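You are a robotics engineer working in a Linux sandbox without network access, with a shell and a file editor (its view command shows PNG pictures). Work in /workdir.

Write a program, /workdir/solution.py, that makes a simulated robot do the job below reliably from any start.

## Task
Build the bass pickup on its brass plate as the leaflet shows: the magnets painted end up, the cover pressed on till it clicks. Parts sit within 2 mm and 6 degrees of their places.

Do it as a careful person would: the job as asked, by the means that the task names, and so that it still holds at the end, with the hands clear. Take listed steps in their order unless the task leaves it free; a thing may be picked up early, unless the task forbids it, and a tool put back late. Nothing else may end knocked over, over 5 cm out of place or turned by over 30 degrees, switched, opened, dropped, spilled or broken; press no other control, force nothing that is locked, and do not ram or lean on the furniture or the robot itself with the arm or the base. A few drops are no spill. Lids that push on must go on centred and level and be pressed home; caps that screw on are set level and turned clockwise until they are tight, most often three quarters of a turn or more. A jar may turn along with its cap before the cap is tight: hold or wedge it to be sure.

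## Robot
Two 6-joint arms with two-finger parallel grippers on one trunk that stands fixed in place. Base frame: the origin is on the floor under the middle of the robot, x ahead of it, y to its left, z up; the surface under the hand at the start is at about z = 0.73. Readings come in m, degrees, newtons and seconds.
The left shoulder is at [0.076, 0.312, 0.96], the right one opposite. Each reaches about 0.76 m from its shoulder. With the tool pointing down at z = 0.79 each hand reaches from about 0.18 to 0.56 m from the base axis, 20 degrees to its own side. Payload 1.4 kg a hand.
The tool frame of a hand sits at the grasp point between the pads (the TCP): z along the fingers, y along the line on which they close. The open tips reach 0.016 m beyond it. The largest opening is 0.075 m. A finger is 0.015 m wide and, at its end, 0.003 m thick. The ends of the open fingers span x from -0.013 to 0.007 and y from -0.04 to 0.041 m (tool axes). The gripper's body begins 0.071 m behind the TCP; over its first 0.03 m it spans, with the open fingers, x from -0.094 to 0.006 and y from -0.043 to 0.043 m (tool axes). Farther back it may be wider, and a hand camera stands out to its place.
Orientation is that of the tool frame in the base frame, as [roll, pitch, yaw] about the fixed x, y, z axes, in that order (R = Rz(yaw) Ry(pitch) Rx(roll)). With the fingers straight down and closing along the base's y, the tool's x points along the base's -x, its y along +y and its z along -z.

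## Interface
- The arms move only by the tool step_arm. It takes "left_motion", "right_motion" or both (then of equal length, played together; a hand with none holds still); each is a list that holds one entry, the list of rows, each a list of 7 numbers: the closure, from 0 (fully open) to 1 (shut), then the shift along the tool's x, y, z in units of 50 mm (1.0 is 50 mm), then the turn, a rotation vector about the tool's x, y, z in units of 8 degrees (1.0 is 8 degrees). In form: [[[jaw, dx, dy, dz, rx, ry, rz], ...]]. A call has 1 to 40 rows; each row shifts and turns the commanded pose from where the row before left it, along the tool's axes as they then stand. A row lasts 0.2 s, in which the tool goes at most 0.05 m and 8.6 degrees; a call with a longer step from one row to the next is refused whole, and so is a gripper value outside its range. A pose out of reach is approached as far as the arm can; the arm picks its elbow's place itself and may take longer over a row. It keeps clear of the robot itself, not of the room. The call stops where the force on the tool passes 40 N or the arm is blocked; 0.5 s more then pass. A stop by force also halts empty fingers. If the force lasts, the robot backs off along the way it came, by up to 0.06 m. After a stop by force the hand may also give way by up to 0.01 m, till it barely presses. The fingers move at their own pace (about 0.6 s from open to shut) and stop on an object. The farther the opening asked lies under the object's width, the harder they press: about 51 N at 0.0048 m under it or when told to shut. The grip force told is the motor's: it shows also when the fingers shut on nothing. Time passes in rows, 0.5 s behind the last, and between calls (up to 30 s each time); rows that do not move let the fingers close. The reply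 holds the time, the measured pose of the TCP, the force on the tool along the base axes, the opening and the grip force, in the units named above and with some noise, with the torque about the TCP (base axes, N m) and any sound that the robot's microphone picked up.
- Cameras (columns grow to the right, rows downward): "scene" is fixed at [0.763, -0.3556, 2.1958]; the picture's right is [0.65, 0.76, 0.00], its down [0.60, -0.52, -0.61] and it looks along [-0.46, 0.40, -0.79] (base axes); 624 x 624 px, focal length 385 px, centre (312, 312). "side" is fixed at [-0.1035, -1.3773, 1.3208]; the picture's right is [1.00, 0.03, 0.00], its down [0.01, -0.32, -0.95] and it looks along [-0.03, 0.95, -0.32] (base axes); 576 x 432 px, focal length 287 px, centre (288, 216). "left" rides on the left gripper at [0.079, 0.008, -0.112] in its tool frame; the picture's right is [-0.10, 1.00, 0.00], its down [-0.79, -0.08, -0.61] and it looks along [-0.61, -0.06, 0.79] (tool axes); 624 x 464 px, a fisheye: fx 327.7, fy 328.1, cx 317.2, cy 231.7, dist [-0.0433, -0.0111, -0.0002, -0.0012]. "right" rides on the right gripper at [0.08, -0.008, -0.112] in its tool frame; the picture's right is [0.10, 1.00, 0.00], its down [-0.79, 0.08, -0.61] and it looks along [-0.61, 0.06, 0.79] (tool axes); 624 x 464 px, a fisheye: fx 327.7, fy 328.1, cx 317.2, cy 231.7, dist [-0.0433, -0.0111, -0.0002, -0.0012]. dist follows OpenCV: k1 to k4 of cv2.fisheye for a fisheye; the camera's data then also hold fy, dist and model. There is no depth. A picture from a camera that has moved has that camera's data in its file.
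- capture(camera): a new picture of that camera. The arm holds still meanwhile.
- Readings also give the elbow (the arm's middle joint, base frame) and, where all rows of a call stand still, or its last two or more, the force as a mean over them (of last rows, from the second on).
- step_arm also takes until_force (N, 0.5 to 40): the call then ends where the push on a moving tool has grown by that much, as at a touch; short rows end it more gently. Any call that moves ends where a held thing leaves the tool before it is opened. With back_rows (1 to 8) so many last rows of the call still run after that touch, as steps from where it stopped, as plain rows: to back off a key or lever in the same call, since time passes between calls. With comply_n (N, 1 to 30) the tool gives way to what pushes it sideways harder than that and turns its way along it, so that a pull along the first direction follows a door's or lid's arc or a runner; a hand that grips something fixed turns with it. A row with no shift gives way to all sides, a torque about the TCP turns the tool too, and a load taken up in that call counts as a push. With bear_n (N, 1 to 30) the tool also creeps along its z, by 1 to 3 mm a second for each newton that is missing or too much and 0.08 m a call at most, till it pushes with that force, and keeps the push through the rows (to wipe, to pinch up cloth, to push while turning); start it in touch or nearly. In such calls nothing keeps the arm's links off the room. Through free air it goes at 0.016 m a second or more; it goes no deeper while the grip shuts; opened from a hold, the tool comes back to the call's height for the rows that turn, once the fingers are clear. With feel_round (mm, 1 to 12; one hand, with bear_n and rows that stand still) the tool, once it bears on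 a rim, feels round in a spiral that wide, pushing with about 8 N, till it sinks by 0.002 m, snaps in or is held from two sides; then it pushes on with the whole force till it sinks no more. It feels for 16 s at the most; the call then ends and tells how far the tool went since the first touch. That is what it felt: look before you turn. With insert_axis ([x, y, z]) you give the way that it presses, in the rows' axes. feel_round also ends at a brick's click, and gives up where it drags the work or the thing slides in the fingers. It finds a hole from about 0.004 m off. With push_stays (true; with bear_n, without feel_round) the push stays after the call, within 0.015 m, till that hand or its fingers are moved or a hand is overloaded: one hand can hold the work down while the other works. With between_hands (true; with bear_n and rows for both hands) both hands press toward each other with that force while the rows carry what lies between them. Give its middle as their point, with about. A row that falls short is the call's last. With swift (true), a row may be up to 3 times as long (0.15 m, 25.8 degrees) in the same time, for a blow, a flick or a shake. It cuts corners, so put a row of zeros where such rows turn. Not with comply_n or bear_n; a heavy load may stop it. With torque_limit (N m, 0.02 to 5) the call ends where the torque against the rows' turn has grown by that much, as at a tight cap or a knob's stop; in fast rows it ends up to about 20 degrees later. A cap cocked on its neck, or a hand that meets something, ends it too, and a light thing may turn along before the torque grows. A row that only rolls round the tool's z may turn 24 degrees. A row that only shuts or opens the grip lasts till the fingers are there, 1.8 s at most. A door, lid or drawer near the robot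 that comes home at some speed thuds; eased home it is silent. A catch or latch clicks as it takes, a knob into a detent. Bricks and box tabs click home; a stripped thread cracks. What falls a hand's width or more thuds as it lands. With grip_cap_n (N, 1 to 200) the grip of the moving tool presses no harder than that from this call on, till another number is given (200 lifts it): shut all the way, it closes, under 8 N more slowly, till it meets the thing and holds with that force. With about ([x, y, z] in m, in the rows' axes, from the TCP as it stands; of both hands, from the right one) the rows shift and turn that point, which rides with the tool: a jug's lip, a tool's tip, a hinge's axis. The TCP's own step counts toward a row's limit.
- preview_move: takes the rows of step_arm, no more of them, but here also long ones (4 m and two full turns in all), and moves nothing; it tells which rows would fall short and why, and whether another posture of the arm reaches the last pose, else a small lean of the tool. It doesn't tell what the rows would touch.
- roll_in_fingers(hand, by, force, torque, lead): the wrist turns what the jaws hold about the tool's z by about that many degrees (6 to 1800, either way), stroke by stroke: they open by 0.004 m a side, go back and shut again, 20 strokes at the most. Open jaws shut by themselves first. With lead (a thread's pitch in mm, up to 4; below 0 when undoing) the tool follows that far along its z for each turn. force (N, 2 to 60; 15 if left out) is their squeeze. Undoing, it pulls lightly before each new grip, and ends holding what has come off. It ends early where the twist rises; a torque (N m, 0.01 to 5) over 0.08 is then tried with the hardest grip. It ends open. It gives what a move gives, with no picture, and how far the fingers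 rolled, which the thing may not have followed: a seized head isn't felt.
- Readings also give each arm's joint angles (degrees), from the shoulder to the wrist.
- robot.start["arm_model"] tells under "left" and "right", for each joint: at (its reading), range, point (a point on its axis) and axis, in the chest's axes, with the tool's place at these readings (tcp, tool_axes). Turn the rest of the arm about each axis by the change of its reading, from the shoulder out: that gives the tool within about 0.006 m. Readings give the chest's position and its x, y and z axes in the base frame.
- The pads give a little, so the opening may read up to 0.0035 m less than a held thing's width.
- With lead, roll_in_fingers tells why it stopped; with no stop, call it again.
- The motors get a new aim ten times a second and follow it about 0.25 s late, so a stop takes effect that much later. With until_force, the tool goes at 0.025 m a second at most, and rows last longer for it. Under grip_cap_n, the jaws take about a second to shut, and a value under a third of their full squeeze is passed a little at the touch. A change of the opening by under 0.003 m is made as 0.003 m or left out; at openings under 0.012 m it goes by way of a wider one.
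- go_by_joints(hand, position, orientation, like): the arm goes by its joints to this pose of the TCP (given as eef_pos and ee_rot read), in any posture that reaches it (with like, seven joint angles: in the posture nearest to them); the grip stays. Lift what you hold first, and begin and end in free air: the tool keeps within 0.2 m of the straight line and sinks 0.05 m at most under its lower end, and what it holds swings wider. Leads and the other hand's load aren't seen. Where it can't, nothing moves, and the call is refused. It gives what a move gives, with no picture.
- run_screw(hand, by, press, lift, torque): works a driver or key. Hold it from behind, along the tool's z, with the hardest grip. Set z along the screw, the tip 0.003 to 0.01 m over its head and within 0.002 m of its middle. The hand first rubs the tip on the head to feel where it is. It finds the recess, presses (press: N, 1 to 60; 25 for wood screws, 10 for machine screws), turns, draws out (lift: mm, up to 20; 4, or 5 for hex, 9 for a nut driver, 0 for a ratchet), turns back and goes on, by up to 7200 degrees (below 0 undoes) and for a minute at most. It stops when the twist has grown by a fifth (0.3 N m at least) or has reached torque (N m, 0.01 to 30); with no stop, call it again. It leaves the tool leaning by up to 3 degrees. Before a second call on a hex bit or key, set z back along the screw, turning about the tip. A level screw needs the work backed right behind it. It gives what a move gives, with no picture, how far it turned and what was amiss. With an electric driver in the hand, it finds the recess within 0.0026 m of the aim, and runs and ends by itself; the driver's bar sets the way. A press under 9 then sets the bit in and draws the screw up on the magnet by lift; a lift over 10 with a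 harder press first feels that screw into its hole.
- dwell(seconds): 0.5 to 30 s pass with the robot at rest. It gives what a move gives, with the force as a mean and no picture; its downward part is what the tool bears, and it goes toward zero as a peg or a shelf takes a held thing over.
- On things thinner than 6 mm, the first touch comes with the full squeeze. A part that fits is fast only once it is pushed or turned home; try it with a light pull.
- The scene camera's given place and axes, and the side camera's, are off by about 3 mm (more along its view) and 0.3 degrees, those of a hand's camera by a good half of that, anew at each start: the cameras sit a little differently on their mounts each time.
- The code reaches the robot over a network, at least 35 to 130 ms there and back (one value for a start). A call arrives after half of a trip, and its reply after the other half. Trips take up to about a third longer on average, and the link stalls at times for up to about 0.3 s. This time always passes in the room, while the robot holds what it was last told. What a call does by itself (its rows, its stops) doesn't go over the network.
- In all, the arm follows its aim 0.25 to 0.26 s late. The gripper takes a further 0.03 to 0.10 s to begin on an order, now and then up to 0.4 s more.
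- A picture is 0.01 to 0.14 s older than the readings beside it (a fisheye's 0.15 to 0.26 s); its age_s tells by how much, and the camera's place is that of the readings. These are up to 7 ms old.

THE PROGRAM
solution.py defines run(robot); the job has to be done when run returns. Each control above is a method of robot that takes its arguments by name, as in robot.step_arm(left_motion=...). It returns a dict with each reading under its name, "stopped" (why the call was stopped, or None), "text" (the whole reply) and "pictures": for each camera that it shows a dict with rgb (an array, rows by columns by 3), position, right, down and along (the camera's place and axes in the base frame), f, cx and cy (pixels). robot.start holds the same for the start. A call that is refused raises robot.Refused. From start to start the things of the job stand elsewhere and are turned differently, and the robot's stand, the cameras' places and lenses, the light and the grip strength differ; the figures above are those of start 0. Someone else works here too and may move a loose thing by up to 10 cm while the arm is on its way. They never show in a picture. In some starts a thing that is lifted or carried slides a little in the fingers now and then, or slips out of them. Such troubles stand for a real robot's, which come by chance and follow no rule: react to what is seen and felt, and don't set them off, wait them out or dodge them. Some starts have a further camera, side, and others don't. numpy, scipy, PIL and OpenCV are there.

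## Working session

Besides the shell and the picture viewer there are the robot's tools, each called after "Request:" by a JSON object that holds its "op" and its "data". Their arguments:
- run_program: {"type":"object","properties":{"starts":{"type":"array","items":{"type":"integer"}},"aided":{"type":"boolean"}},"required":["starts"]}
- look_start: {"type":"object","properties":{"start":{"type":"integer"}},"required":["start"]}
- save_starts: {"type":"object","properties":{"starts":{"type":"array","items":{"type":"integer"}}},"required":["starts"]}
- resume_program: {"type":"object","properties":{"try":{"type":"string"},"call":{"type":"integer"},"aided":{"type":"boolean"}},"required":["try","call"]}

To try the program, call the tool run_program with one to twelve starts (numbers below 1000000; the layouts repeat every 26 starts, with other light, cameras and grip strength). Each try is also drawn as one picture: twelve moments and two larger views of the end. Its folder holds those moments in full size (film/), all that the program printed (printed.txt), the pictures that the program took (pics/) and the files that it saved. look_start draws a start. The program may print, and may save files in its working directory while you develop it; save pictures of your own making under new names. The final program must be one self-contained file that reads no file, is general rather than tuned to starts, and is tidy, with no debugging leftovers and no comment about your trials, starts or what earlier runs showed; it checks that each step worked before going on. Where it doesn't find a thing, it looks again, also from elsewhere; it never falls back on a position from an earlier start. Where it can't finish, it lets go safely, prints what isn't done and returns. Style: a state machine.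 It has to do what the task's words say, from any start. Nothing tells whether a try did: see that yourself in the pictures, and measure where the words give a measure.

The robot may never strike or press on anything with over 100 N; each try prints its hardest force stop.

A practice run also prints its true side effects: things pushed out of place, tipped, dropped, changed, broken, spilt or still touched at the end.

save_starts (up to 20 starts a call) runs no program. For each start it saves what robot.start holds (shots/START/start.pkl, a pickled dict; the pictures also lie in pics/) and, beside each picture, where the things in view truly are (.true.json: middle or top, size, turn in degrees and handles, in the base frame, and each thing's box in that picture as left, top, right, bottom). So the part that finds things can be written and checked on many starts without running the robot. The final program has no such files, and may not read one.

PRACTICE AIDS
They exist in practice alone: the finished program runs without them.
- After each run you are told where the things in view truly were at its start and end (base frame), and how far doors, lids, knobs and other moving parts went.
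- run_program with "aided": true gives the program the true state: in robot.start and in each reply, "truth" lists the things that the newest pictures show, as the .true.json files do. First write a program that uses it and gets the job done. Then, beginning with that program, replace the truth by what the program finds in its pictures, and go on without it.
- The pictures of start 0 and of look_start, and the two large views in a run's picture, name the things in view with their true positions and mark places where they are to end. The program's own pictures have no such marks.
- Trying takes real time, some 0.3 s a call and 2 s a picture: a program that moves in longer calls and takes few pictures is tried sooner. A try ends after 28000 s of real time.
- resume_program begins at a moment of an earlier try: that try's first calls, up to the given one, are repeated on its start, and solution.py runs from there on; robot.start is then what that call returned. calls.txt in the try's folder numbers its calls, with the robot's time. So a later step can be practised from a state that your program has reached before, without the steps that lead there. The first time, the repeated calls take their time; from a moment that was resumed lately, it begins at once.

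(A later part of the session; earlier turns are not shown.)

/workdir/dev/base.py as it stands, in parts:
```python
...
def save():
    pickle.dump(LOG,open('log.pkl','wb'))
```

View /workdir/pics/a.png

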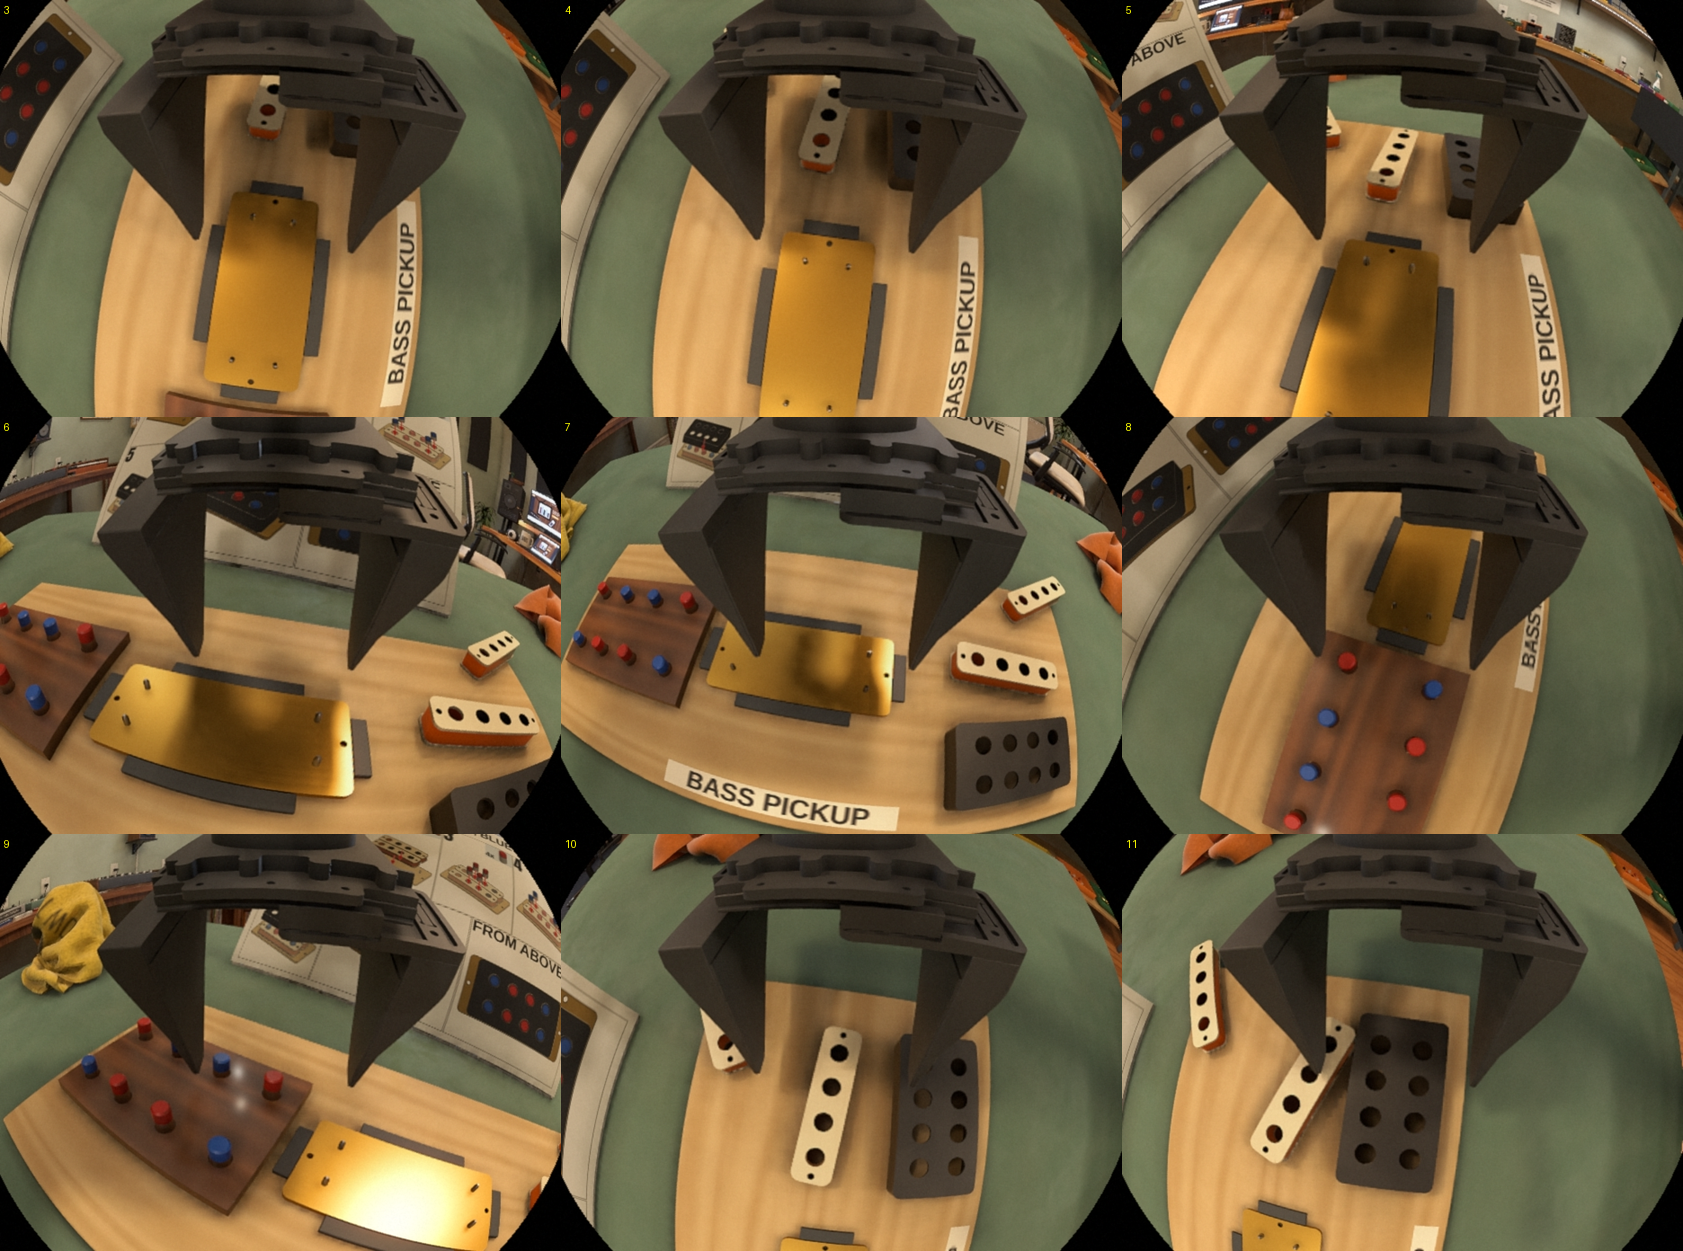

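View /workdir/pics/b.png

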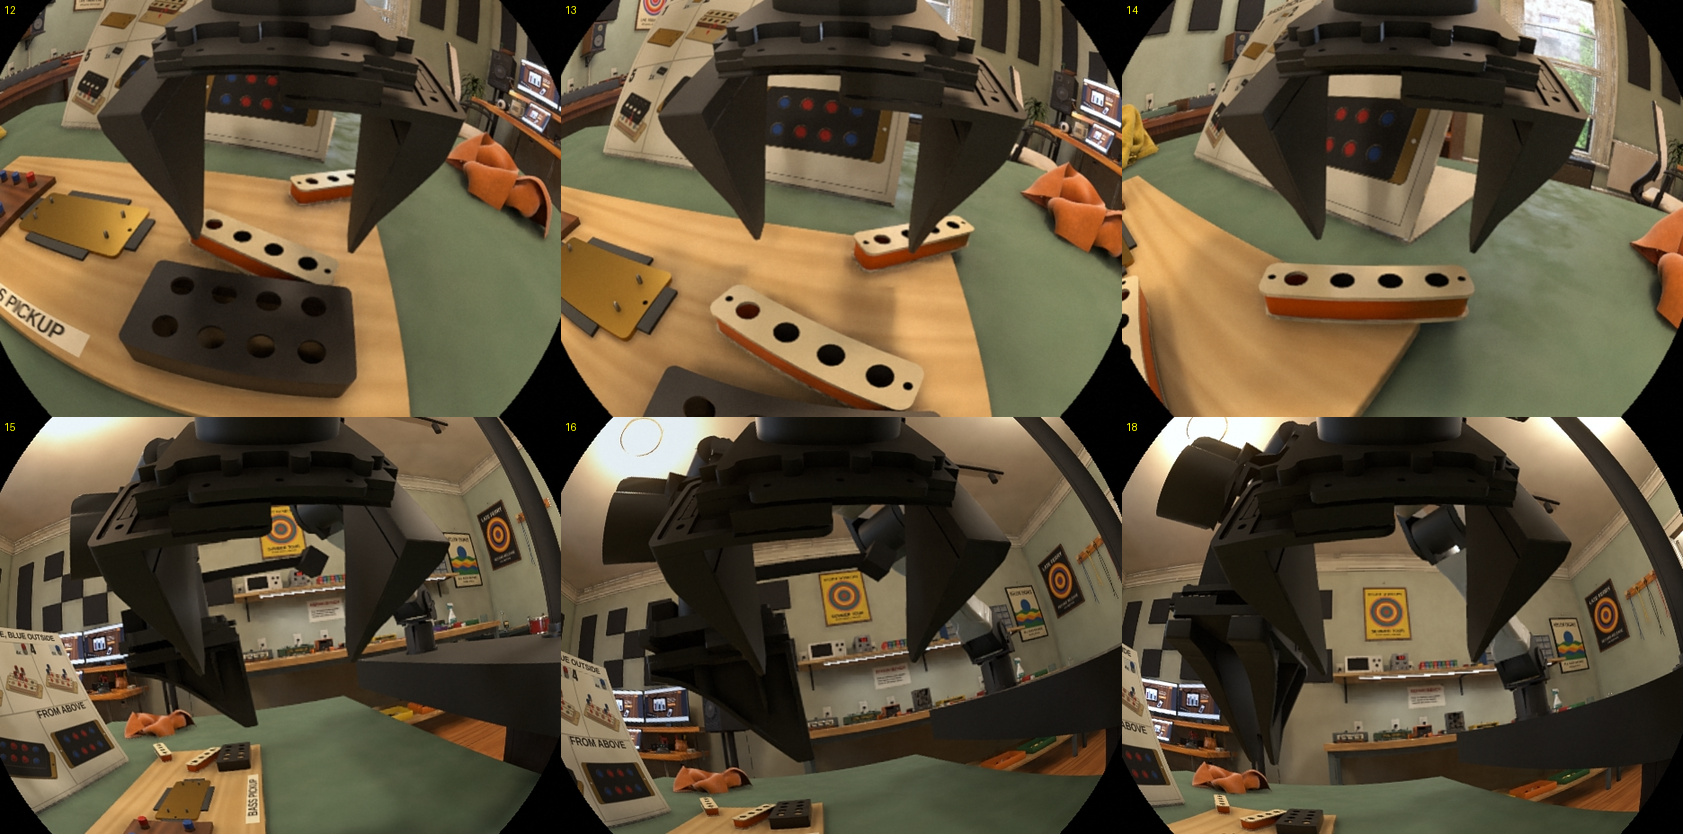

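```bash
cd /workdir; cat > dev/vis0.py <<'E'
import numpy as np, cv2, pickle
from scipy.spatial.transform import Rotation as Rot
from scipy.optimize import least_squares
from scipy import ndimage as ndi
def T(R=np.eye(3),p=(0,0,0)):
    M=np.eye(4);M[:3,:3]=R;M[:3,3]=p;return M
def camT(p):
    R=np.array([p['right'],p['down'],p['along']]).T; u,_,v=np.linalg.svd(R); return T(u@v,np.array(p['position'])*1000)
def ap(M,P): return P@M[:3,:3].T+M[:3,3]
inv=np.linalg.inv
def proj(p,Pc):
    r=np.hypot(Pc[...,0],Pc[...,1])+1e-12; th=np.arctan2(r,Pc[...,2]); k=p['dist'];t2=th*th
    d=th*(1+t2*(k[0]+t2*(k[1]+t2*(k[2]+t2*k[3]))))/r
    return np.stack([p['f']*d*Pc[...,0]+p['cx']-.5,p['fy']*d*Pc[...,1]+p['cy']-.5],-1)
def rect(p,C,x,y,z,res):
    X,Y=np.meshgrid(np.arange(x[1],x[0],-res),np.arange(y[1],y[0],-res),indexing='ij')
    uv=proj(p,ap(inv(C),np.stack([X,Y,np.full_like(X,z)],-1))).astype(np.float32)
    return cv2.remap(p['rgb'],uv[...,0],uv[...,1],cv2.INTER_CUBIC)
def ex(v): return T(Rot.from_rotvec(v[3:6]).as_matrix(),v[:3])
E
cat > dev/t1.py <<'E'
from vis0 import *
from PIL import Image,ImageDraw
log=pickle.load(open('runs/005_start9/log.pkl','rb'))
p=log[0]['pictures']['right']
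Image.fromarray(p['rgb']).rotate(180).resize((1248,928),Image.LANCZOS).save('pics/a.png')
print({k:v for k,v in p.items() if k!='rgb'})
E
python3 dev/t1.py
```

```text
{'position': array([ 0.3418, -0.1594,  0.9942]), 'right': array([-0.0944,  0.9955,  0.0039]), 'down': array([0.7836, 0.072 , 0.6171]), 'along': array([ 0.6141,  0.0613, -0.7869]), 'f': 327.7, 'cx': 317.2, 'cy': 231.7, 'fy': 328.1, 'dist': array([-0.0433, -0.0111, -0.0002, -0.0012]), 'model': 'fisheye', 'age_s': 0.167}
```

View /workdir/pics/a.png

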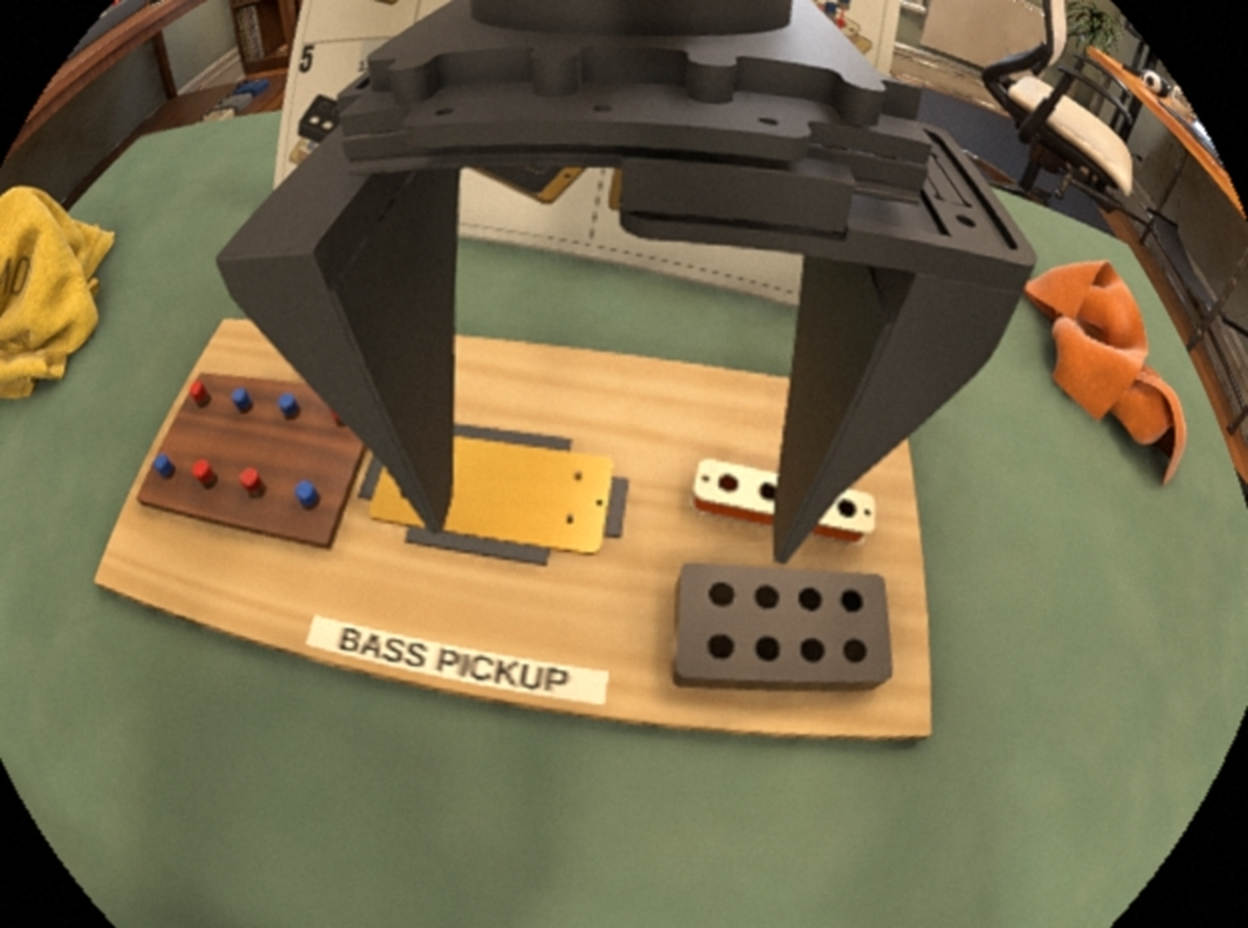

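```bash
cd /workdir; cat > dev/t1.py <<'E'
from vis0 import *
from PIL import Image,ImageDraw
log=pickle.load(open('runs/005_start9/log.pkl','rb'))
p=log[0]['pictures']['right']
D=np.array([(95,581,-95,210,0),(931,735,-95,-210,0),(222,320,95,210,0),(306,490,-24,83,18),(249,478,-24,115,20),(203,467,-24,147,20),(161,461,-24,179,18),(197,388,24,179,20),(240,395,24,147,18),(288,402,24,115,18)],float)
uv=np.array([624,464])-D[:,:2]/2-.5
B=T(p=(500,-100,739))
C0=inv(B)@camT(p)
f=lambda v:(proj(p,ap(inv(C0@ex(v)),D[:,2:]))-uv).ravel()
s=least_squares(f,np.zeros(6)); C=C0@ex(s.x); print(f(s.x).round(1)); print(C[:3,3]-C0[:3,3],np.degrees(Rot.from_matrix(C[:3,:3]@C0[:3,:3].T).as_rotvec()))
pickle.dump(s.x,open('dev/c0.pkl','wb'))
im=Image.fromarray(rect(p,C,(-110,110),(-220,220),0,0.25)); d=ImageDraw.Draw(im)
for y in range(-200,201,20): d.line([((220-y)*4,0),((220-y)*4,12)],fill='white'); d.text(((220-y)*4,12),str(y))
for x in range(-100,101,20): d.line([(0,(110-x)*4),(12,(110-x)*4)],fill='white'); d.text((12,(110-x)*4),str(x))
im.save('pics/a.png')
E
python3 dev/t1.py
```

```text
[ 0.5 -0.8  0.3  0.1 -1.2  0.1  0.   0.2 -0.5  0.4  0.6 -0.4 -0.1 -0.3
  0.1  0.1 -0.1 -0.1  0.2  0.6]
[ 9.49215532 -0.86316178  4.62783767] [-4.00397966  4.15961193  1.57865498]
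```

View /workdir/pics/a.png

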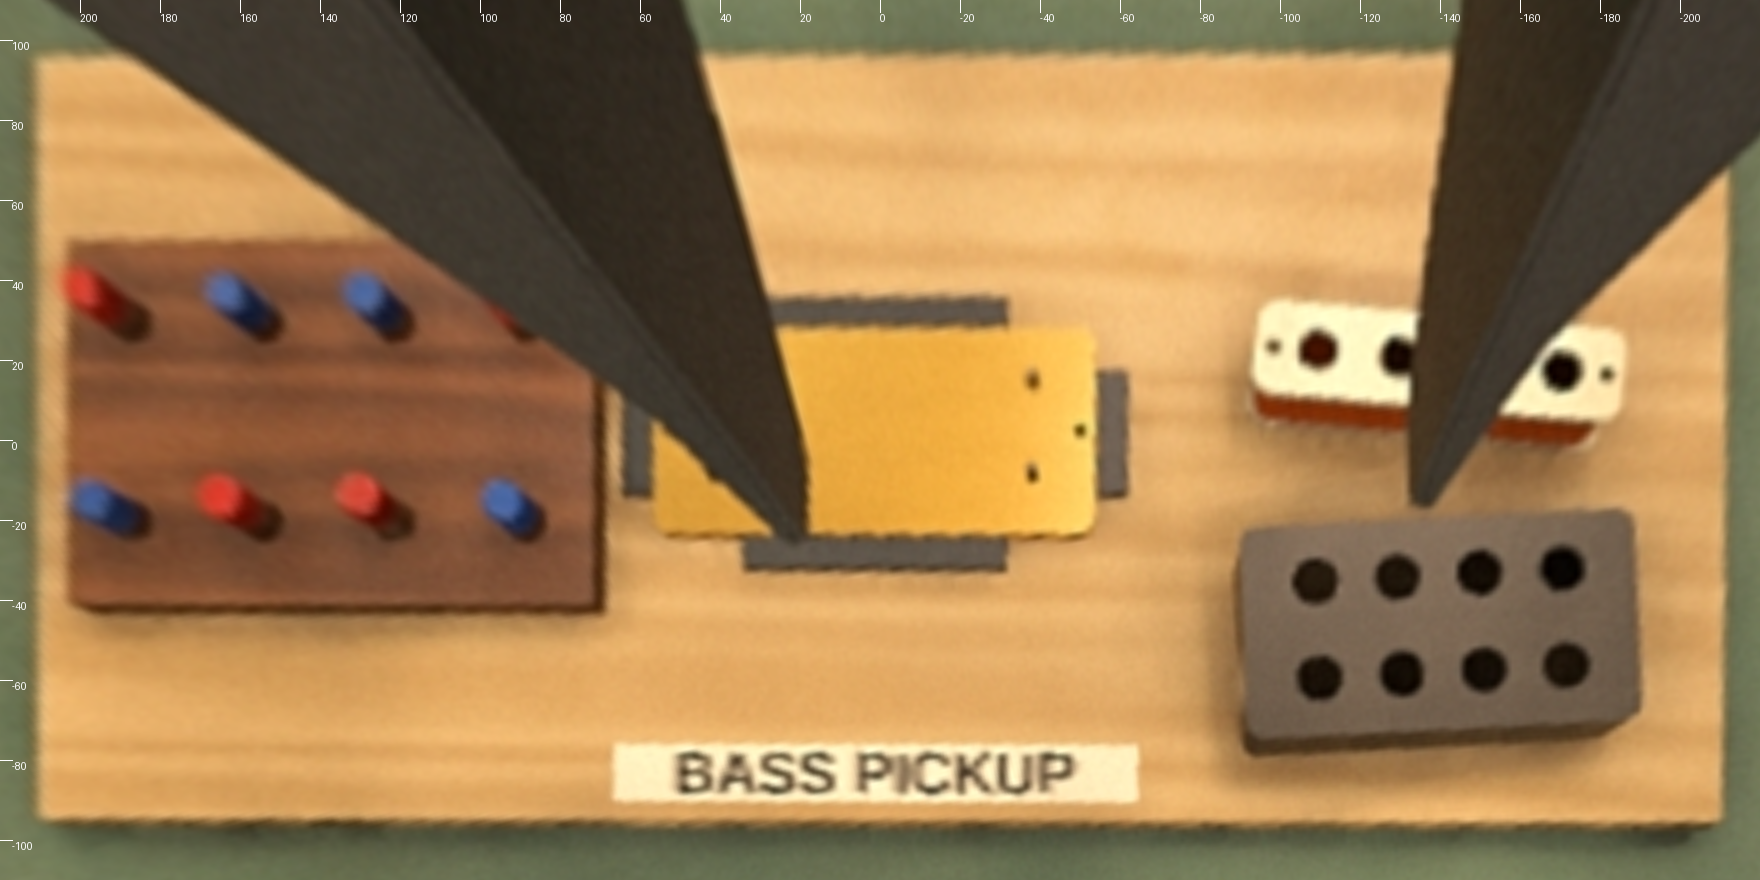

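```bash
cd /workdir; cat > dev/ba.py <<'E'
from vis0 import *
from PIL import Image,ImageDraw
LUM=np.array([.4,.45,.15]); RED=np.array([1.,0,0]); BLU=np.array([0,.2,.8])
def seg(a,b,ch,n):
    a=np.array(a,float);b=np.array(b,float);t=(np.arange(n)+.5)/n
    d=(b-a)/np.linalg.norm(b-a)
    return np.hstack([a+t[:,None]*(b-a),np.tile(d,(n,1)),np.tile(ch,(n,1))])
def box(x0,x1,y0,y1,z,ch,nx,ny,m=1.5,sides='0123'):
    S=[seg((x0+m,y0,z),(x1-m,y0,z),ch,nx),seg((x1,y0+m,z),(x1,y1-m,z),ch,ny),seg((x1-m,y1,z),(x0+m,y1,z),ch,nx),seg((x0,y1-m,z),(x0,y0+m,z),ch,ny)]
    return np.vstack([S[int(i)] for i in sides])
def circ(x,y,z,r,ch,n):
    a=np.arange(n)*2*np.pi/n;c,s=np.cos(a),np.sin(a)
    return np.hstack([np.c_[x+r*c,y+r*s,z+0*a,-s,c,0*a],np.tile(ch,(n,1))])
def measure(p,M,E,rng,mask=None):
    P=ap(M,E[:,:3]);uv=proj(p,P);t=proj(p,P+.1*E[:,3:6]@M[:3,:3].T)-uv;t/=np.linalg.norm(t,axis=1)[:,None]
    n=np.c_[-t[:,1],t[:,0]]
    s=np.arange(-rng-1.5,rng+1.6,.5)
    img=p.setdefault('fl',cv2.GaussianBlur(p['rgb'].astype(np.float32),(0,0),.7))
    g=(uv[:,None]+s[None,:,None]*n[:,None]).astype(np.float32)
    v=(cv2.remap(img,g[...,0],g[...,1],cv2.INTER_CUBIC)*E[:,None,6:9]).sum(-1)
    d=v[:,:-2]-v[:,2:]; s=s[1:-1]
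    pk=(d[:,1:-1]>=d[:,:-2])&(d[:,1:-1]>d[:,2:])
    sc=np.where(pk,d[:,1:-1]*np.exp(-.5*(s[1:-1]/rng)**2),0)
    i=sc.argmax(1)+1;k=np.arange(len(E));a,b,c=d[k,i-1],d[k,i],d[k,i+1]
    off=s[i]+.25*(a-c)/np.minimum(a-2*b+c,-1e-6)
    ok=(sc.max(1)>3)&(uv[:,0]>4)&(uv[:,0]<619)&(uv[:,1]>4)&(uv[:,1]<459)&(np.hypot(uv[:,0]-317,uv[:,1]-232)<335)
    if mask is not None:
        q=uv+n*off[:,None]; ok&=~mask[np.clip(q[:,1].round().astype(int),0,463),np.clip(q[:,0].round().astype(int),0,623)]
    return uv+n*off[:,None],n,ok*np.minimum(b/12,1)
def gmask():
    m=np.zeros((464,624),np.uint8)
    pts=np.array([(300,0),(335,125),(212,260),(225,300),(420,540),(462,540),(468,175),(612,175),(615,245),(795,262),(765,568),(800,568),(1000,365),(1040,260),(950,120),(900,0)])
    cv2.fillPoly(m,[(np.array([624,464])-pts/2).round().astype(np.int32)],1); return m>0
def fit(p,M,E,rngs,mask,prior=(30,30,30,.2,.2,.2)):
    for rng in rngs:
        q,n,w=measure(p,M,E,rng,mask)
        f=lambda v:np.r_[w*((proj(p,ap(M@ex(v),E[:,:3]))-q)*n).sum(1),v/np.array(prior)]
        s=least_squares(f,np.zeros(6),loss='cauchy',f_scale=max(.3,rng/5));M=M@ex(s.x)
    r=s.fun[:-6][w>0]
    return M,(np.abs(r)<.5).sum(),np.median(np.abs(r))
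def draw(p,items,sc=2):
    im=Image.fromarray(p['rgb']).resize((624*sc,464*sc),Image.BICUBIC);d=ImageDraw.Draw(im)
    for M,E in items:
        for u,v in (proj(p,ap(M,E[:,:3]))+.5)*sc: d.rectangle([u-.5,v-.5,u+.5,v+.5],fill=(0,255,255))
    return im.rotate(180)
G=dict(lx0=-90,lx1=-76,ly=65,sx=33,sy=32.5,ex=15,ey=62,sz=1.5,rx=44,ry0=67,ry1=195,rz=7,px=25,py=54,pz=2,hy=50,hr=1.5,mr=4.75,pox=0,poy=0,bx=95,by=210,lz=0.2)
def board(g):
    E=[box(-g['bx'],g['bx'],-g['by'],g['by'],0,RED,30,70,4),box(g['lx0'],g['lx1'],-g['ly'],g['ly'],g['lz'],BLU,4,30)]
    for s in (1,-1):
        a,b=sorted((s*26,s*g['sx']));E.append(box(a,b,-g['sy'],g['sy'],g['sz'],-RED,3,22,sides='012' if s>0 else '023'))
        a,b=sorted((s*55,s*g['ey']));E.append(box(-g['ex'],g['ex'],a,b,g['sz'],-RED,12,3,sides='123' if s>0 else '013'))
        E.append(circ(g['pox'],g['poy']+s*g['hy'],g['pz'],g['hr'],-RED,8))
    e=box(-g['px'],g['px'],-g['py'],g['py'],g['pz'],RED,12,22,10);e[:,0]+=g['pox'];e[:,1]+=g['poy'];E.append(e)
    E.append(box(-g['rx'],g['rx'],g['ry0'],g['ry1'],g['rz'],-LUM,20,30,3))
    return np.vstack(E)
if __name__=='__main__':
    log=pickle.load(open('runs/005_start9/log.pkl','rb'));mask=gmask()
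    B=T(p=(500,-100,739));v0=pickle.load(open('dev/c0.pkl','rb'))
    Ms={};E=board(G);rs=np.random.RandomState(0)
    for i in range(15):
        p=log[i]['pictures']['right'];C0=inv(B)@camT(p);best=None
        for k in range(25):
            v=v0.copy()+rs.randn(6)*[3,3,3,.02,.02,.02]*(k>0)
            if k%2:
                p0=log[0]['pictures']['right'];R0=camT(p0)[:3,:3];R1=C0[:3,:3];v[:3]=R1.T@R0@v[:3];v[3:]=R1.T@R0@v[3:]
            r=fit(p,inv(C0@ex(v)),E,(14,8,4,2),mask)
            if best is None or r[1]>best[1]: best=r
        Ms[i]=best[0];C=inv(best[0])
        print(i,best[1:],(C[:3,3]-C0[:3,3]).round(1),np.degrees(Rot.from_matrix(C[:3,:3]@C0[:3,:3].T).as_rotvec()).round(2))
    pickle.dump(Ms,open('dev/Ms.pkl','wb'))
E
time python3 dev/ba.py
```

```text
0 (np.int64(290), np.float64(0.25917291571036155)) [11.7 -2.8  3.5] [-3.74  4.48  1.79]
1 (np.int64(279), np.float64(0.24274713663902409)) [11.3 -4.9  1.8] [-4.1   4.26  1.8 ]
2 (np.int64(214), np.float64(0.3267336625044358)) [  8.5   1.8 -14.8] [-2.09  5.03  1.98]
3 (np.int64(201), np.float64(0.29455039106429787)) [ 10.9   4.4 -14. ] [-2.38  5.86  1.92]
4 (np.int64(133), np.float64(0.3267472397663749)) [  7.3   5.8 -11.6] [-2.35  4.44  1.96]
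5 (np.int64(150), np.float64(0.3428581250608964)) [  4.4  -0.9 -13.2] [-3.62  5.76  1.98]
6 (np.int64(156), np.float64(0.3793372834457959)) [ 7.5 -6.8 -4.5] [-4.8   3.91  0.77]
7 (np.int64(232), np.float64(0.39369119712488315)) [ 3.6 -6.1  1.7] [-3.91  4.31  2.01]
8 (np.int64(172), np.float64(0.28429567090953967)) [  9.   -2.3 -14.2] [-3.02  4.55  1.78]
9 (np.int64(174), np.float64(0.3465973991246317)) [ 10.3 -11.5  -3.6] [-5.01  3.74  1.28]
10 (np.int64(86), np.float64(0.19201596811166616)) [10.2  8.5 -6.3] [-0.98  5.22  2.09]
11 (np.int64(89), np.float64(0.2370767168793533)) [ 8.7  8.4 -6.8] [-0.98  4.62  2.13]
12 (np.int64(175), np.float64(0.36627313638613335)) [ 8.1 -3.3 -1.2] [-3.23  5.09  1.07]
13 (np.int64(137), np.float64(0.16830406228506736)) [2.4 2.9 5.5] [-3.34  6.18  1.01]
14 (np.int64(89), np.float64(0.12408442866966264)) [ 5.3  3.1 -0. ] [-2.71  5.17  0.66]
real	0m20.505s
user	0m19.977s
sys	0m0.719s
```

```bash
cd /workdir; cat > dev/ba2.py <<'E'
from ba import *
log=pickle.load(open('runs/005_start9/log.pkl','rb'));mask=gmask();Ms=pickle.load(open('dev/Ms.pkl','rb'))
keys=[k for k in G if k not in('by',)];idx=list(range(15))
from scipy.sparse import lil_matrix
g=dict(G)
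for rng in (5,4,3,2,2):
    E=board(g);obs=[measure(log[i]['pictures']['right'],Ms[i],E,rng,mask) for i in idx]
    def f(x):
        gg=dict(g);gg.update({k:g[k]+x[j] for j,k in enumerate(keys)});E=board(gg);r=[x[:len(keys)]*.1]
        for j,i in enumerate(idx):
            q,n,w=obs[j];v=x[len(keys)+6*j:][:6]*[1,1,1,.01,.01,.01]
            r.append(w*((proj(log[i]['pictures']['right'],ap(Ms[i]@ex(v),E[:,:3]))-q)*n).sum(1))
        return np.concatenate(r)
    s=least_squares(f,np.zeros(len(keys)+6*len(idx)),loss='cauchy',f_scale=.3,max_nfev=12)
    for j,k in enumerate(keys): g[k]+=s.x[j]
    for j,i in enumerate(idx): Ms[i]=Ms[i]@ex(s.x[len(keys)+6*j:][:6]*[1,1,1,.01,.01,.01])
    r=s.fun[s.fun!=0];print(np.median(np.abs(r)),{k:round(float(v),2) for k,v in g.items()})
pickle.dump((Ms,g),open('dev/Ms2.pkl','wb'))
ims=[draw(log[i]['pictures']['right'],[(Ms[i],board(g))]) for i in (3,6)]
c=Image.new('RGB',(1700,928));c.paste(ims[0].crop((200,0,900,928)),(0,0));c.paste(ims[1].crop((0,0,1000,928)),(700,0));c.save('pics/a.png')
E
time python3 dev/ba2.py
```

```text
0.14685896509725402 {'lx0': -90.08, 'lx1': -76.02, 'ly': 65.02, 'sx': 33.69, 'sy': 32.86, 'ex': 15.48, 'ey': 62.75, 'sz': 2.24, 'rx': 45.56, 'ry0': 66.21, 'ry1': 196.94, 'rz': 5.9, 'px': 25.06, 'py': 54.09, 'pz': 3.55, 'hy': 50.48, 'hr': 1.35, 'mr': 4.75, 'pox': 0.04, 'poy': -0.05, 'bx': 94.9, 'by': 210.0, 'lz': 1.09}
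0.14254656618177142 {'lx0': -90.09, 'lx1': -76.02, 'ly': 65.01, 'sx': 33.7, 'sy': 32.85, 'ex': 15.53, 'ey': 62.75, 'sz': 2.25, 'rx': 45.59, 'ry0': 65.9, 'ry1': 197.1, 'rz': 5.82, 'px': 25.07, 'py': 54.11, 'pz': 3.54, 'hy': 50.49, 'hr': 1.37, 'mr': 4.75, 'pox': 0.03, 'poy': -0.05, 'bx': 94.9, 'by': 210.0, 'lz': 1.08}
0.1446805600062489 {'lx0': -90.09, 'lx1': -76.02, 'ly': 65.0, 'sx': 33.7, 'sy': 32.85, 'ex': 15.55, 'ey': 62.74, 'sz': 2.24, 'rx': 45.58, 'ry0': 65.82, 'ry1': 197.07, 'rz': 5.82, 'px': 25.07, 'py': 54.09, 'pz': 3.55, 'hy': 50.49, 'hr': 1.37, 'mr': 4.75, 'pox': 0.03, 'poy': -0.05, 'bx': 94.9, 'by': 210.0, 'lz': 1.08}
0.13771778481365654 {'lx0': -90.09, 'lx1': -76.02, 'ly': 65.01, 'sx': 33.7, 'sy': 32.85, 'ex': 15.53, 'ey': 62.74, 'sz': 2.27, 'rx': 45.59, 'ry0': 65.84, 'ry1': 197.06, 'rz': 5.83, 'px': 25.06, 'py': 54.1, 'pz': 3.54, 'hy': 50.49, 'hr': 1.37, 'mr': 4.75, 'pox': 0.03, 'poy': -0.05, 'bx': 94.9, 'by': 210.0, 'lz': 1.08}
0.1400709779553584 {'lx0': -90.09, 'lx1': -76.02, 'ly': 65.01, 'sx': 33.7, 'sy': 32.85, 'ex': 15.52, 'ey': 62.74, 'sz': 2.27, 'rx': 45.58, 'ry0': 65.86, 'ry1': 197.08, 'rz': 5.82, 'px': 25.06, 'py': 54.1, 'pz': 3.55, 'hy': 50.48, 'hr': 1.37, 'mr': 4.75, 'pox': 0.02, 'poy': -0.05, 'bx': 94.9, 'by': 210.0, 'lz': 1.07}
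real	0m17.981s
user	0m29.020s
sys	0m0.270s
```

View /workdir/pics/a.png

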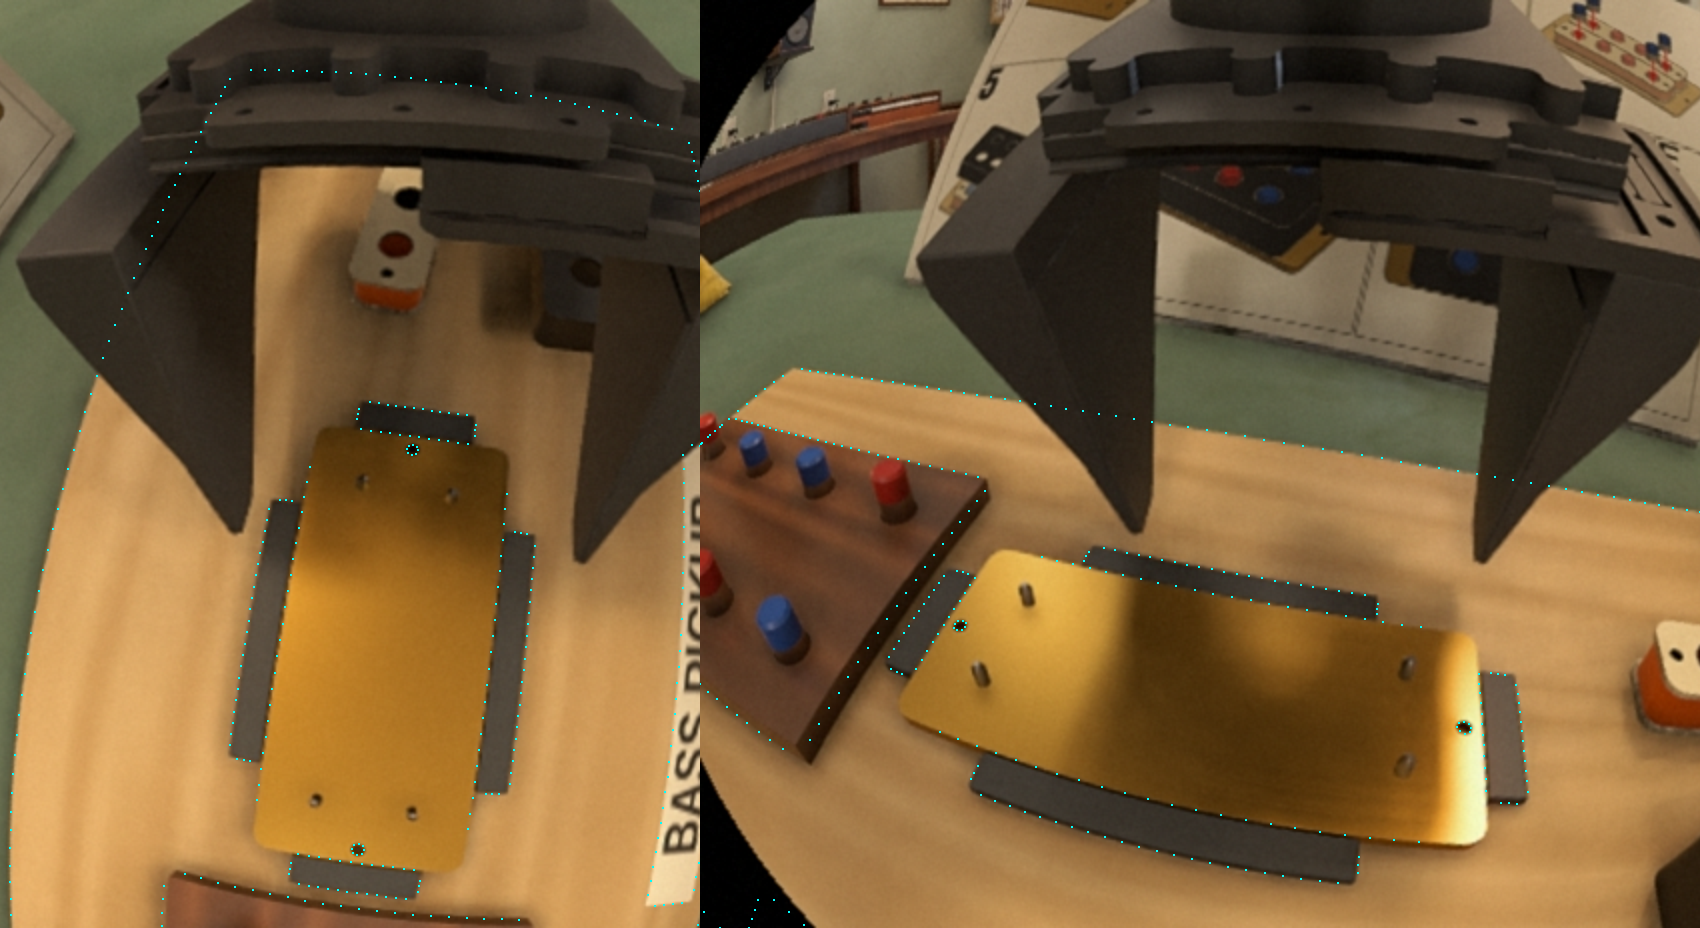

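```bash
cd /workdir; cat > dev/t2.py <<'E'
from ba import *
log=pickle.load(open('runs/005_start9/log.pkl','rb'))
def cr(i,x,y,w=90,h=70,s=6):
    m=Image.fromarray(log[i]['pictures']['right']['rgb']).rotate(180).crop((x-w//2,y-h//2,x+w//2,y+h//2)); return m.resize((540,420),Image.BICUBIC)
L=[cr(6,150,320),cr(6,45,290),cr(9,370,360),cr(14,190,305,120,92),cr(14,350,305,120,92),cr(10,285,350),cr(12,350,390,120,92),cr(11,290,350,120,92),cr(9,240,350)]
c=Image.new('RGB',(1620,1260))
for i,m in enumerate(L): c.paste(m,(i%3*540,i//3*420))
c.save('pics/a.png')
E
python3 dev/t2.py
```

```text
(no output)
```

View /workdir/pics/a.png

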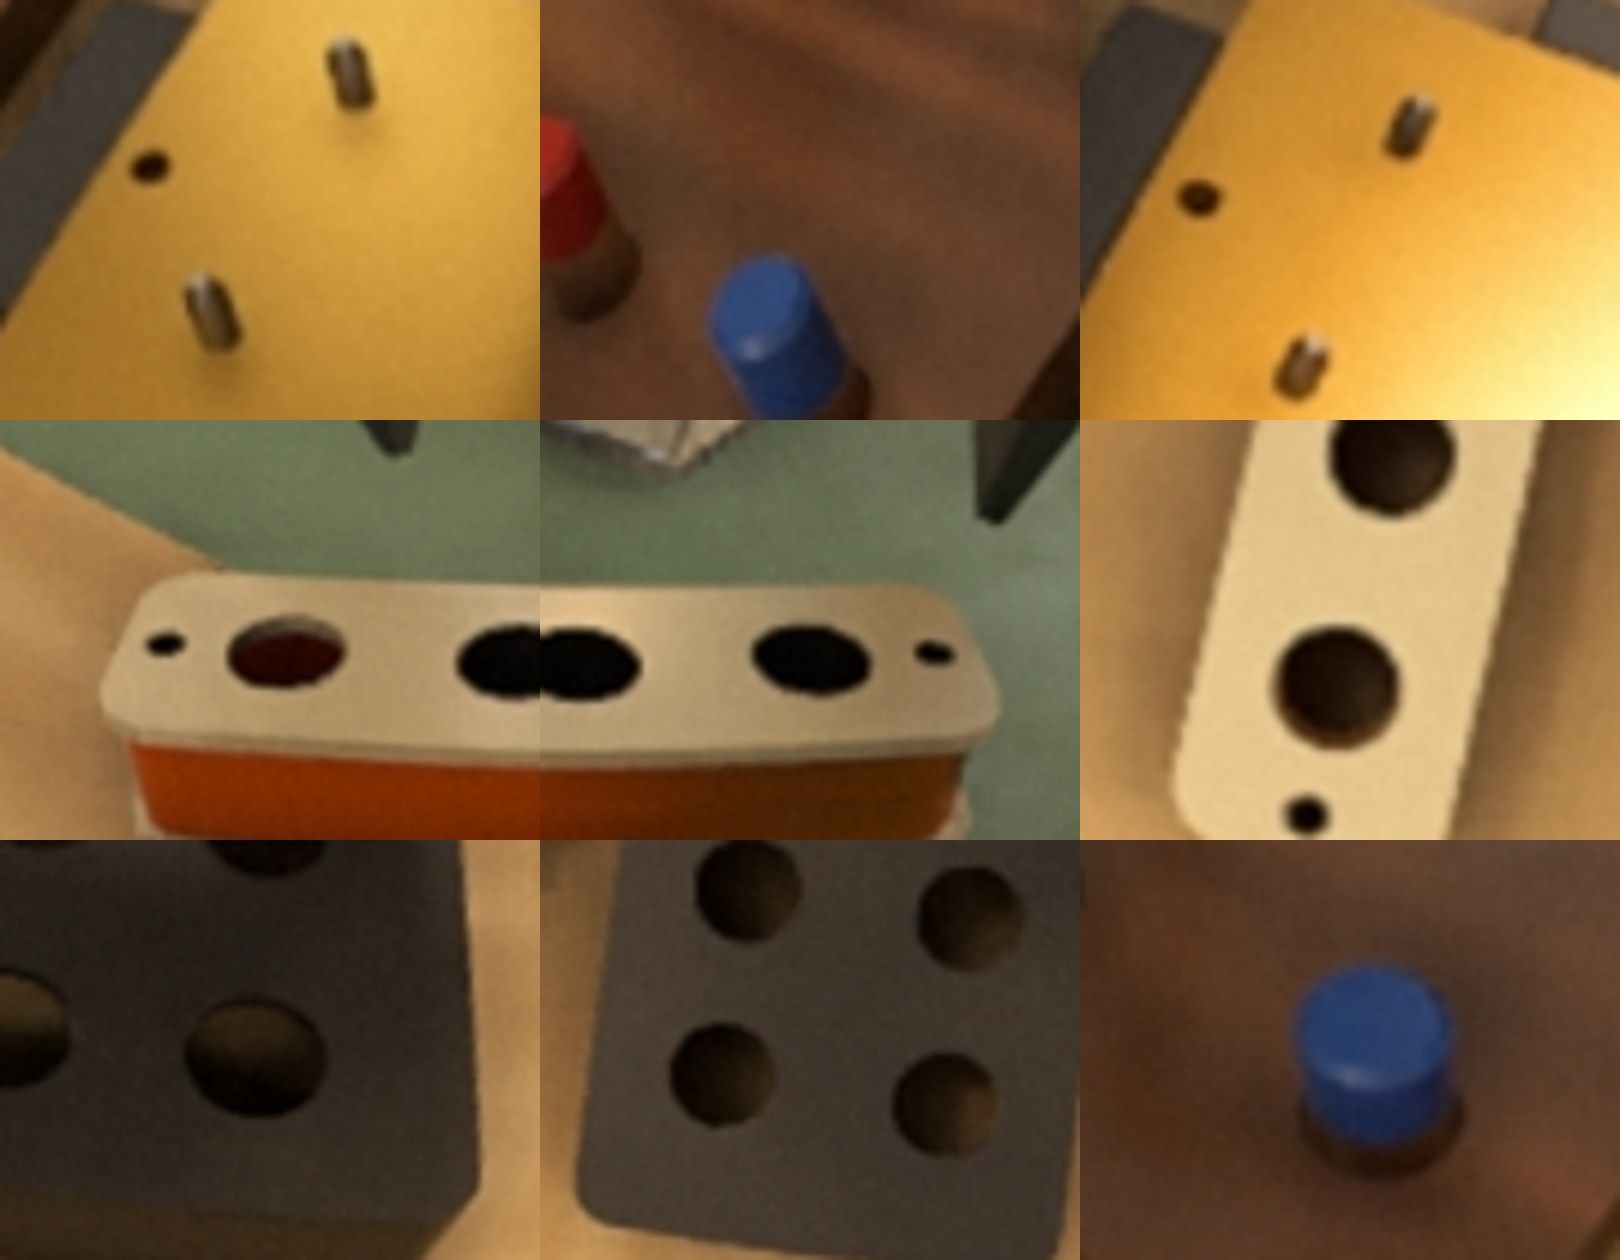

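```bash
cd /workdir; cat > dev/ba3.py <<'E'
from ba import *
log=pickle.load(open('runs/005_start9/log.pkl','rb'));mask=gmask();Ms,g0=pickle.load(open('dev/Ms2.pkl','rb'))
pics=[list(r['pictures'].values())[0] for r in log]
def dr(E,d): return np.c_[E,np.full(len(E),d)]
def sil(E,cam):
    E=E.copy();out=np.c_[E[:,4],-E[:,3]];vis=((cam[:2]-E[:,:2])*out).sum(1)>0;E[:,2]-=vis*E[:,9];return E
CR=np.array([1.,-1.3,0]);CB=np.array([-1.,0,1.2])
cols='brrbrbbr'
def board(g):
    E=[dr(box(-g['bx'],g['bx'],-210,210,g['bz'],RED,30,70,4),0),dr(box(g['lx0'],g['lx1'],-g['ly'],g['ly'],g['lz'],BLU,4,30),0)]
    for s in (1,-1):
        a,b=sorted((s*26,s*g['sx']));E.append(dr(box(a,b,-g['sy'],g['sy'],g['sz'],-RED,3,22,sides='012' if s>0 else '023'),g['sz']))
        a,b=sorted((s*55,s*g['ey']));E.append(dr(box(-g['ex'],g['ex'],a,b,g['sz'],-RED,12,3,sides='123' if s>0 else '013'),g['sz']))
        E.append(dr(circ(0,s*g['hy'],g['pz'],g['hr'],-RED,8),0))
    E.append(dr(box(-g['px'],g['px'],-g['py'],g['py'],g['pz'],RED,12,22,10),0))
    E.append(dr(box(-g['rx'],g['rx'],g['ry0'],g['ry1'],g['rz'],-LUM,20,30,3),g['rz']))
    for k,c in enumerate(cols):
        E.append(dr(circ(g['mx']*(1 if k>3 else -1),g['my']+g['md']*(k%4),g['h'+c+'z'],g['mr'+c],CR if c=='r' else CB,14),g['p'+c]))
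    return np.vstack(E)
def coil(g):
    E=[dr(box(-g['cw'],g['cw'],-g['cl'],g['cl'],0,BLU,5,26,5),g['cf'])]
    for y in (-1.5,-.5,.5,1.5): E.append(dr(circ(0,y*g['cp'],0,g['cr'],-LUM,16),0))
    for s in (-1,1): E.append(dr(circ(0,s*g['cy'],0,g['cs'],-LUM,8),0))
    return np.vstack(E)
def cover(g):
    E=[dr(box(-g['vw'],g['vw'],-g['vl'],g['vl'],0,-RED,12,26,5),g['vh'])]
    for y in (-1.5,-.5,.5,1.5):
        for s in (-1,1): E.append(dr(circ(s*g['vx'],y*g['vp'],0,g['vr'],-LUM,16),0))
    return np.vstack(E)
g=dict(bx=95,bz=0,lx0=-90,lx1=-76,ly=65,lz=.3,sx=33.5,sy=32.5,ex=15,ey=62.5,sz=1.8,hy=50.5,hr=1.4,px=25,py=54,pz=2.5,rx=45,ry0=67,ry1=196,rz=7,mx=24,my=83,md=32,hrz=20,hbz=18,mrr=4.75,mrb=4.75,pr=7,pb=7,
  cw=10.5,cl=43,cf=1.2,cp=19,cr=5.2,cy=39,cs=1.6,vw=24.5,vl=45.5,vh=16,vx=11,vp=19,vr=5.3)
def flat(x,y,z,yaw): return T(Rot.from_euler('z',yaw+90,degrees=True).as_matrix(),(x-500,y+100,z))
objs=[(coil,flat(510,-235,14,-95),[0,1,7]),(coil,flat(586,-285,14,-61),[7]),(cover,flat(448,-235,16,-87),[0,1,7]),(coil,flat(495,-233,14,-111),[11,13]),(cover,flat(445,-234,16,-90),[11,12]),(coil,flat(587,-286,14,-61),[14])]
keys=list(g);idx=[0,1,2,3,4,5,6,7,8,9,11,12,13,14];nk=len(keys);nc=len(idx)
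Os=[o[1] for o in objs]
for i in idx: Ms[i]=Ms[i]@T(p=(0,0,1))
def obj(O,v): return O@ex(np.r_[v[:3],0,0,v[3]*.01])
for rng in (6,4,3,2,2,2):
    obs=[]
    for j,i in enumerate(idx):
        cam=inv(Ms[i])[:3,3]; obs.append((j,None,cam,measure(pics[i],Ms[i],sil(board(g),cam),rng,mask)))
        for k,(fn,_,ii) in enumerate(objs):
            if i in ii: M=Ms[i]@Os[k];cam=inv(M)[:3,3];obs.append((j,k,cam,measure(pics[i],M,sil(fn(g),cam),rng,mask)))
    def f(x):
        gg={k:g[k]+x[j] for j,k in enumerate(keys)};E={None:board(gg),coil:coil(gg),cover:cover(gg)};r=[x[:nk]*.1,x[nk+6*nc:]*.1]
        for j,k,cam,(q,n,w) in obs:
            M=Ms[idx[j]]@ex(x[nk+6*j:][:6]*[1,1,1,.01,.01,.01])
            if k is not None: M=M@obj(Os[k],x[nk+6*nc+4*k:][:4])
            e=sil(E[None if k is None else objs[k][0]],cam)
            r.append(w*((proj(pics[0],ap(M,e[:,:3]))-q)*n).sum(1))
        return np.concatenate(r)
    s=least_squares(f,np.zeros(nk+6*nc+4*len(objs)),loss='cauchy',f_scale=.3,max_nfev=10)
    for j,k in enumerate(keys): g[k]+=s.x[j]
    for j,i in enumerate(idx): Ms[i]=Ms[i]@ex(s.x[nk+6*j:][:6]*[1,1,1,.01,.01,.01])
    Os=[obj(O,s.x[nk+6*nc+4*k:][:4]) for k,O in enumerate(Os)]
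r=s.fun[s.fun!=0];print(np.median(np.abs(r)),{k:round(float(v),2) for k,v in g.items()})
for O in Os: print(O[:3,3].round(2))
pickle.dump((Ms,g),open('dev/Ms3.pkl','wb'))
ims=[]
for i in (3,6,9,7):
  ims.append(Image.fromarray(rect(pics[i],inv(Ms[i]),(-30,30),(-60,60),g['pz'],.15)))
c=Image.new('RGB',(1600,800))
for i,m in enumerate(ims): c.paste(m,(i%2*800,i//2*400))
c.save('pics/a.png')
for i in (3,6,9,7): print(inv(Ms[i])[:3,3].round(1))
E
time python3 dev/ba3.py
```

```text
0.11105902989133597 {'bx': 94.88, 'bz': -0.91, 'lx0': -90.11, 'lx1': -76.04, 'ly': 65.07, 'lz': 0.02, 'sx': 33.42, 'sy': 32.68, 'ex': 15.27, 'ey': 62.46, 'sz': 1.92, 'hy': 50.53, 'hr': 1.38, 'px': 25.08, 'py': 54.14, 'pz': 2.59, 'rx': 44.18, 'ry0': 66.93, 'ry1': 195.4, 'rz': 6.21, 'mx': 24.09, 'my': 83.08, 'md': 32.03, 'hrz': 18.76, 'hbz': 16.76, 'mrr': 4.51, 'mrb': 4.49, 'pr': 6.42, 'pb': 6.59, 'cw': 10.74, 'cl': 42.99, 'cf': 0.09, 'cp': 18.97, 'cr': 4.76, 'cy': 38.88, 'cs': 1.52, 'vw': 24.51, 'vl': 45.72, 'vh': 16.09, 'vx': 11.2, 'vp': 19.02, 'vr': 5.31}
[   9.75 -134.87   14.08]
[  85.11 -184.38   14.62]
[ -52.01 -135.     15.87]
[  -5.09 -132.88   14.44]
[ -54.96 -134.3    15.89]
[  89.16 -187.05   13.29]
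[1.00e-01 1.06e+01 1.58e+02]
[-70.8 -18.2 100.4]
[-79.9  40.2 114.1]
[-74.6 -23.2 156.6]
real	0m40.564s
user	0m52.305s
sys	0m0.393s
```

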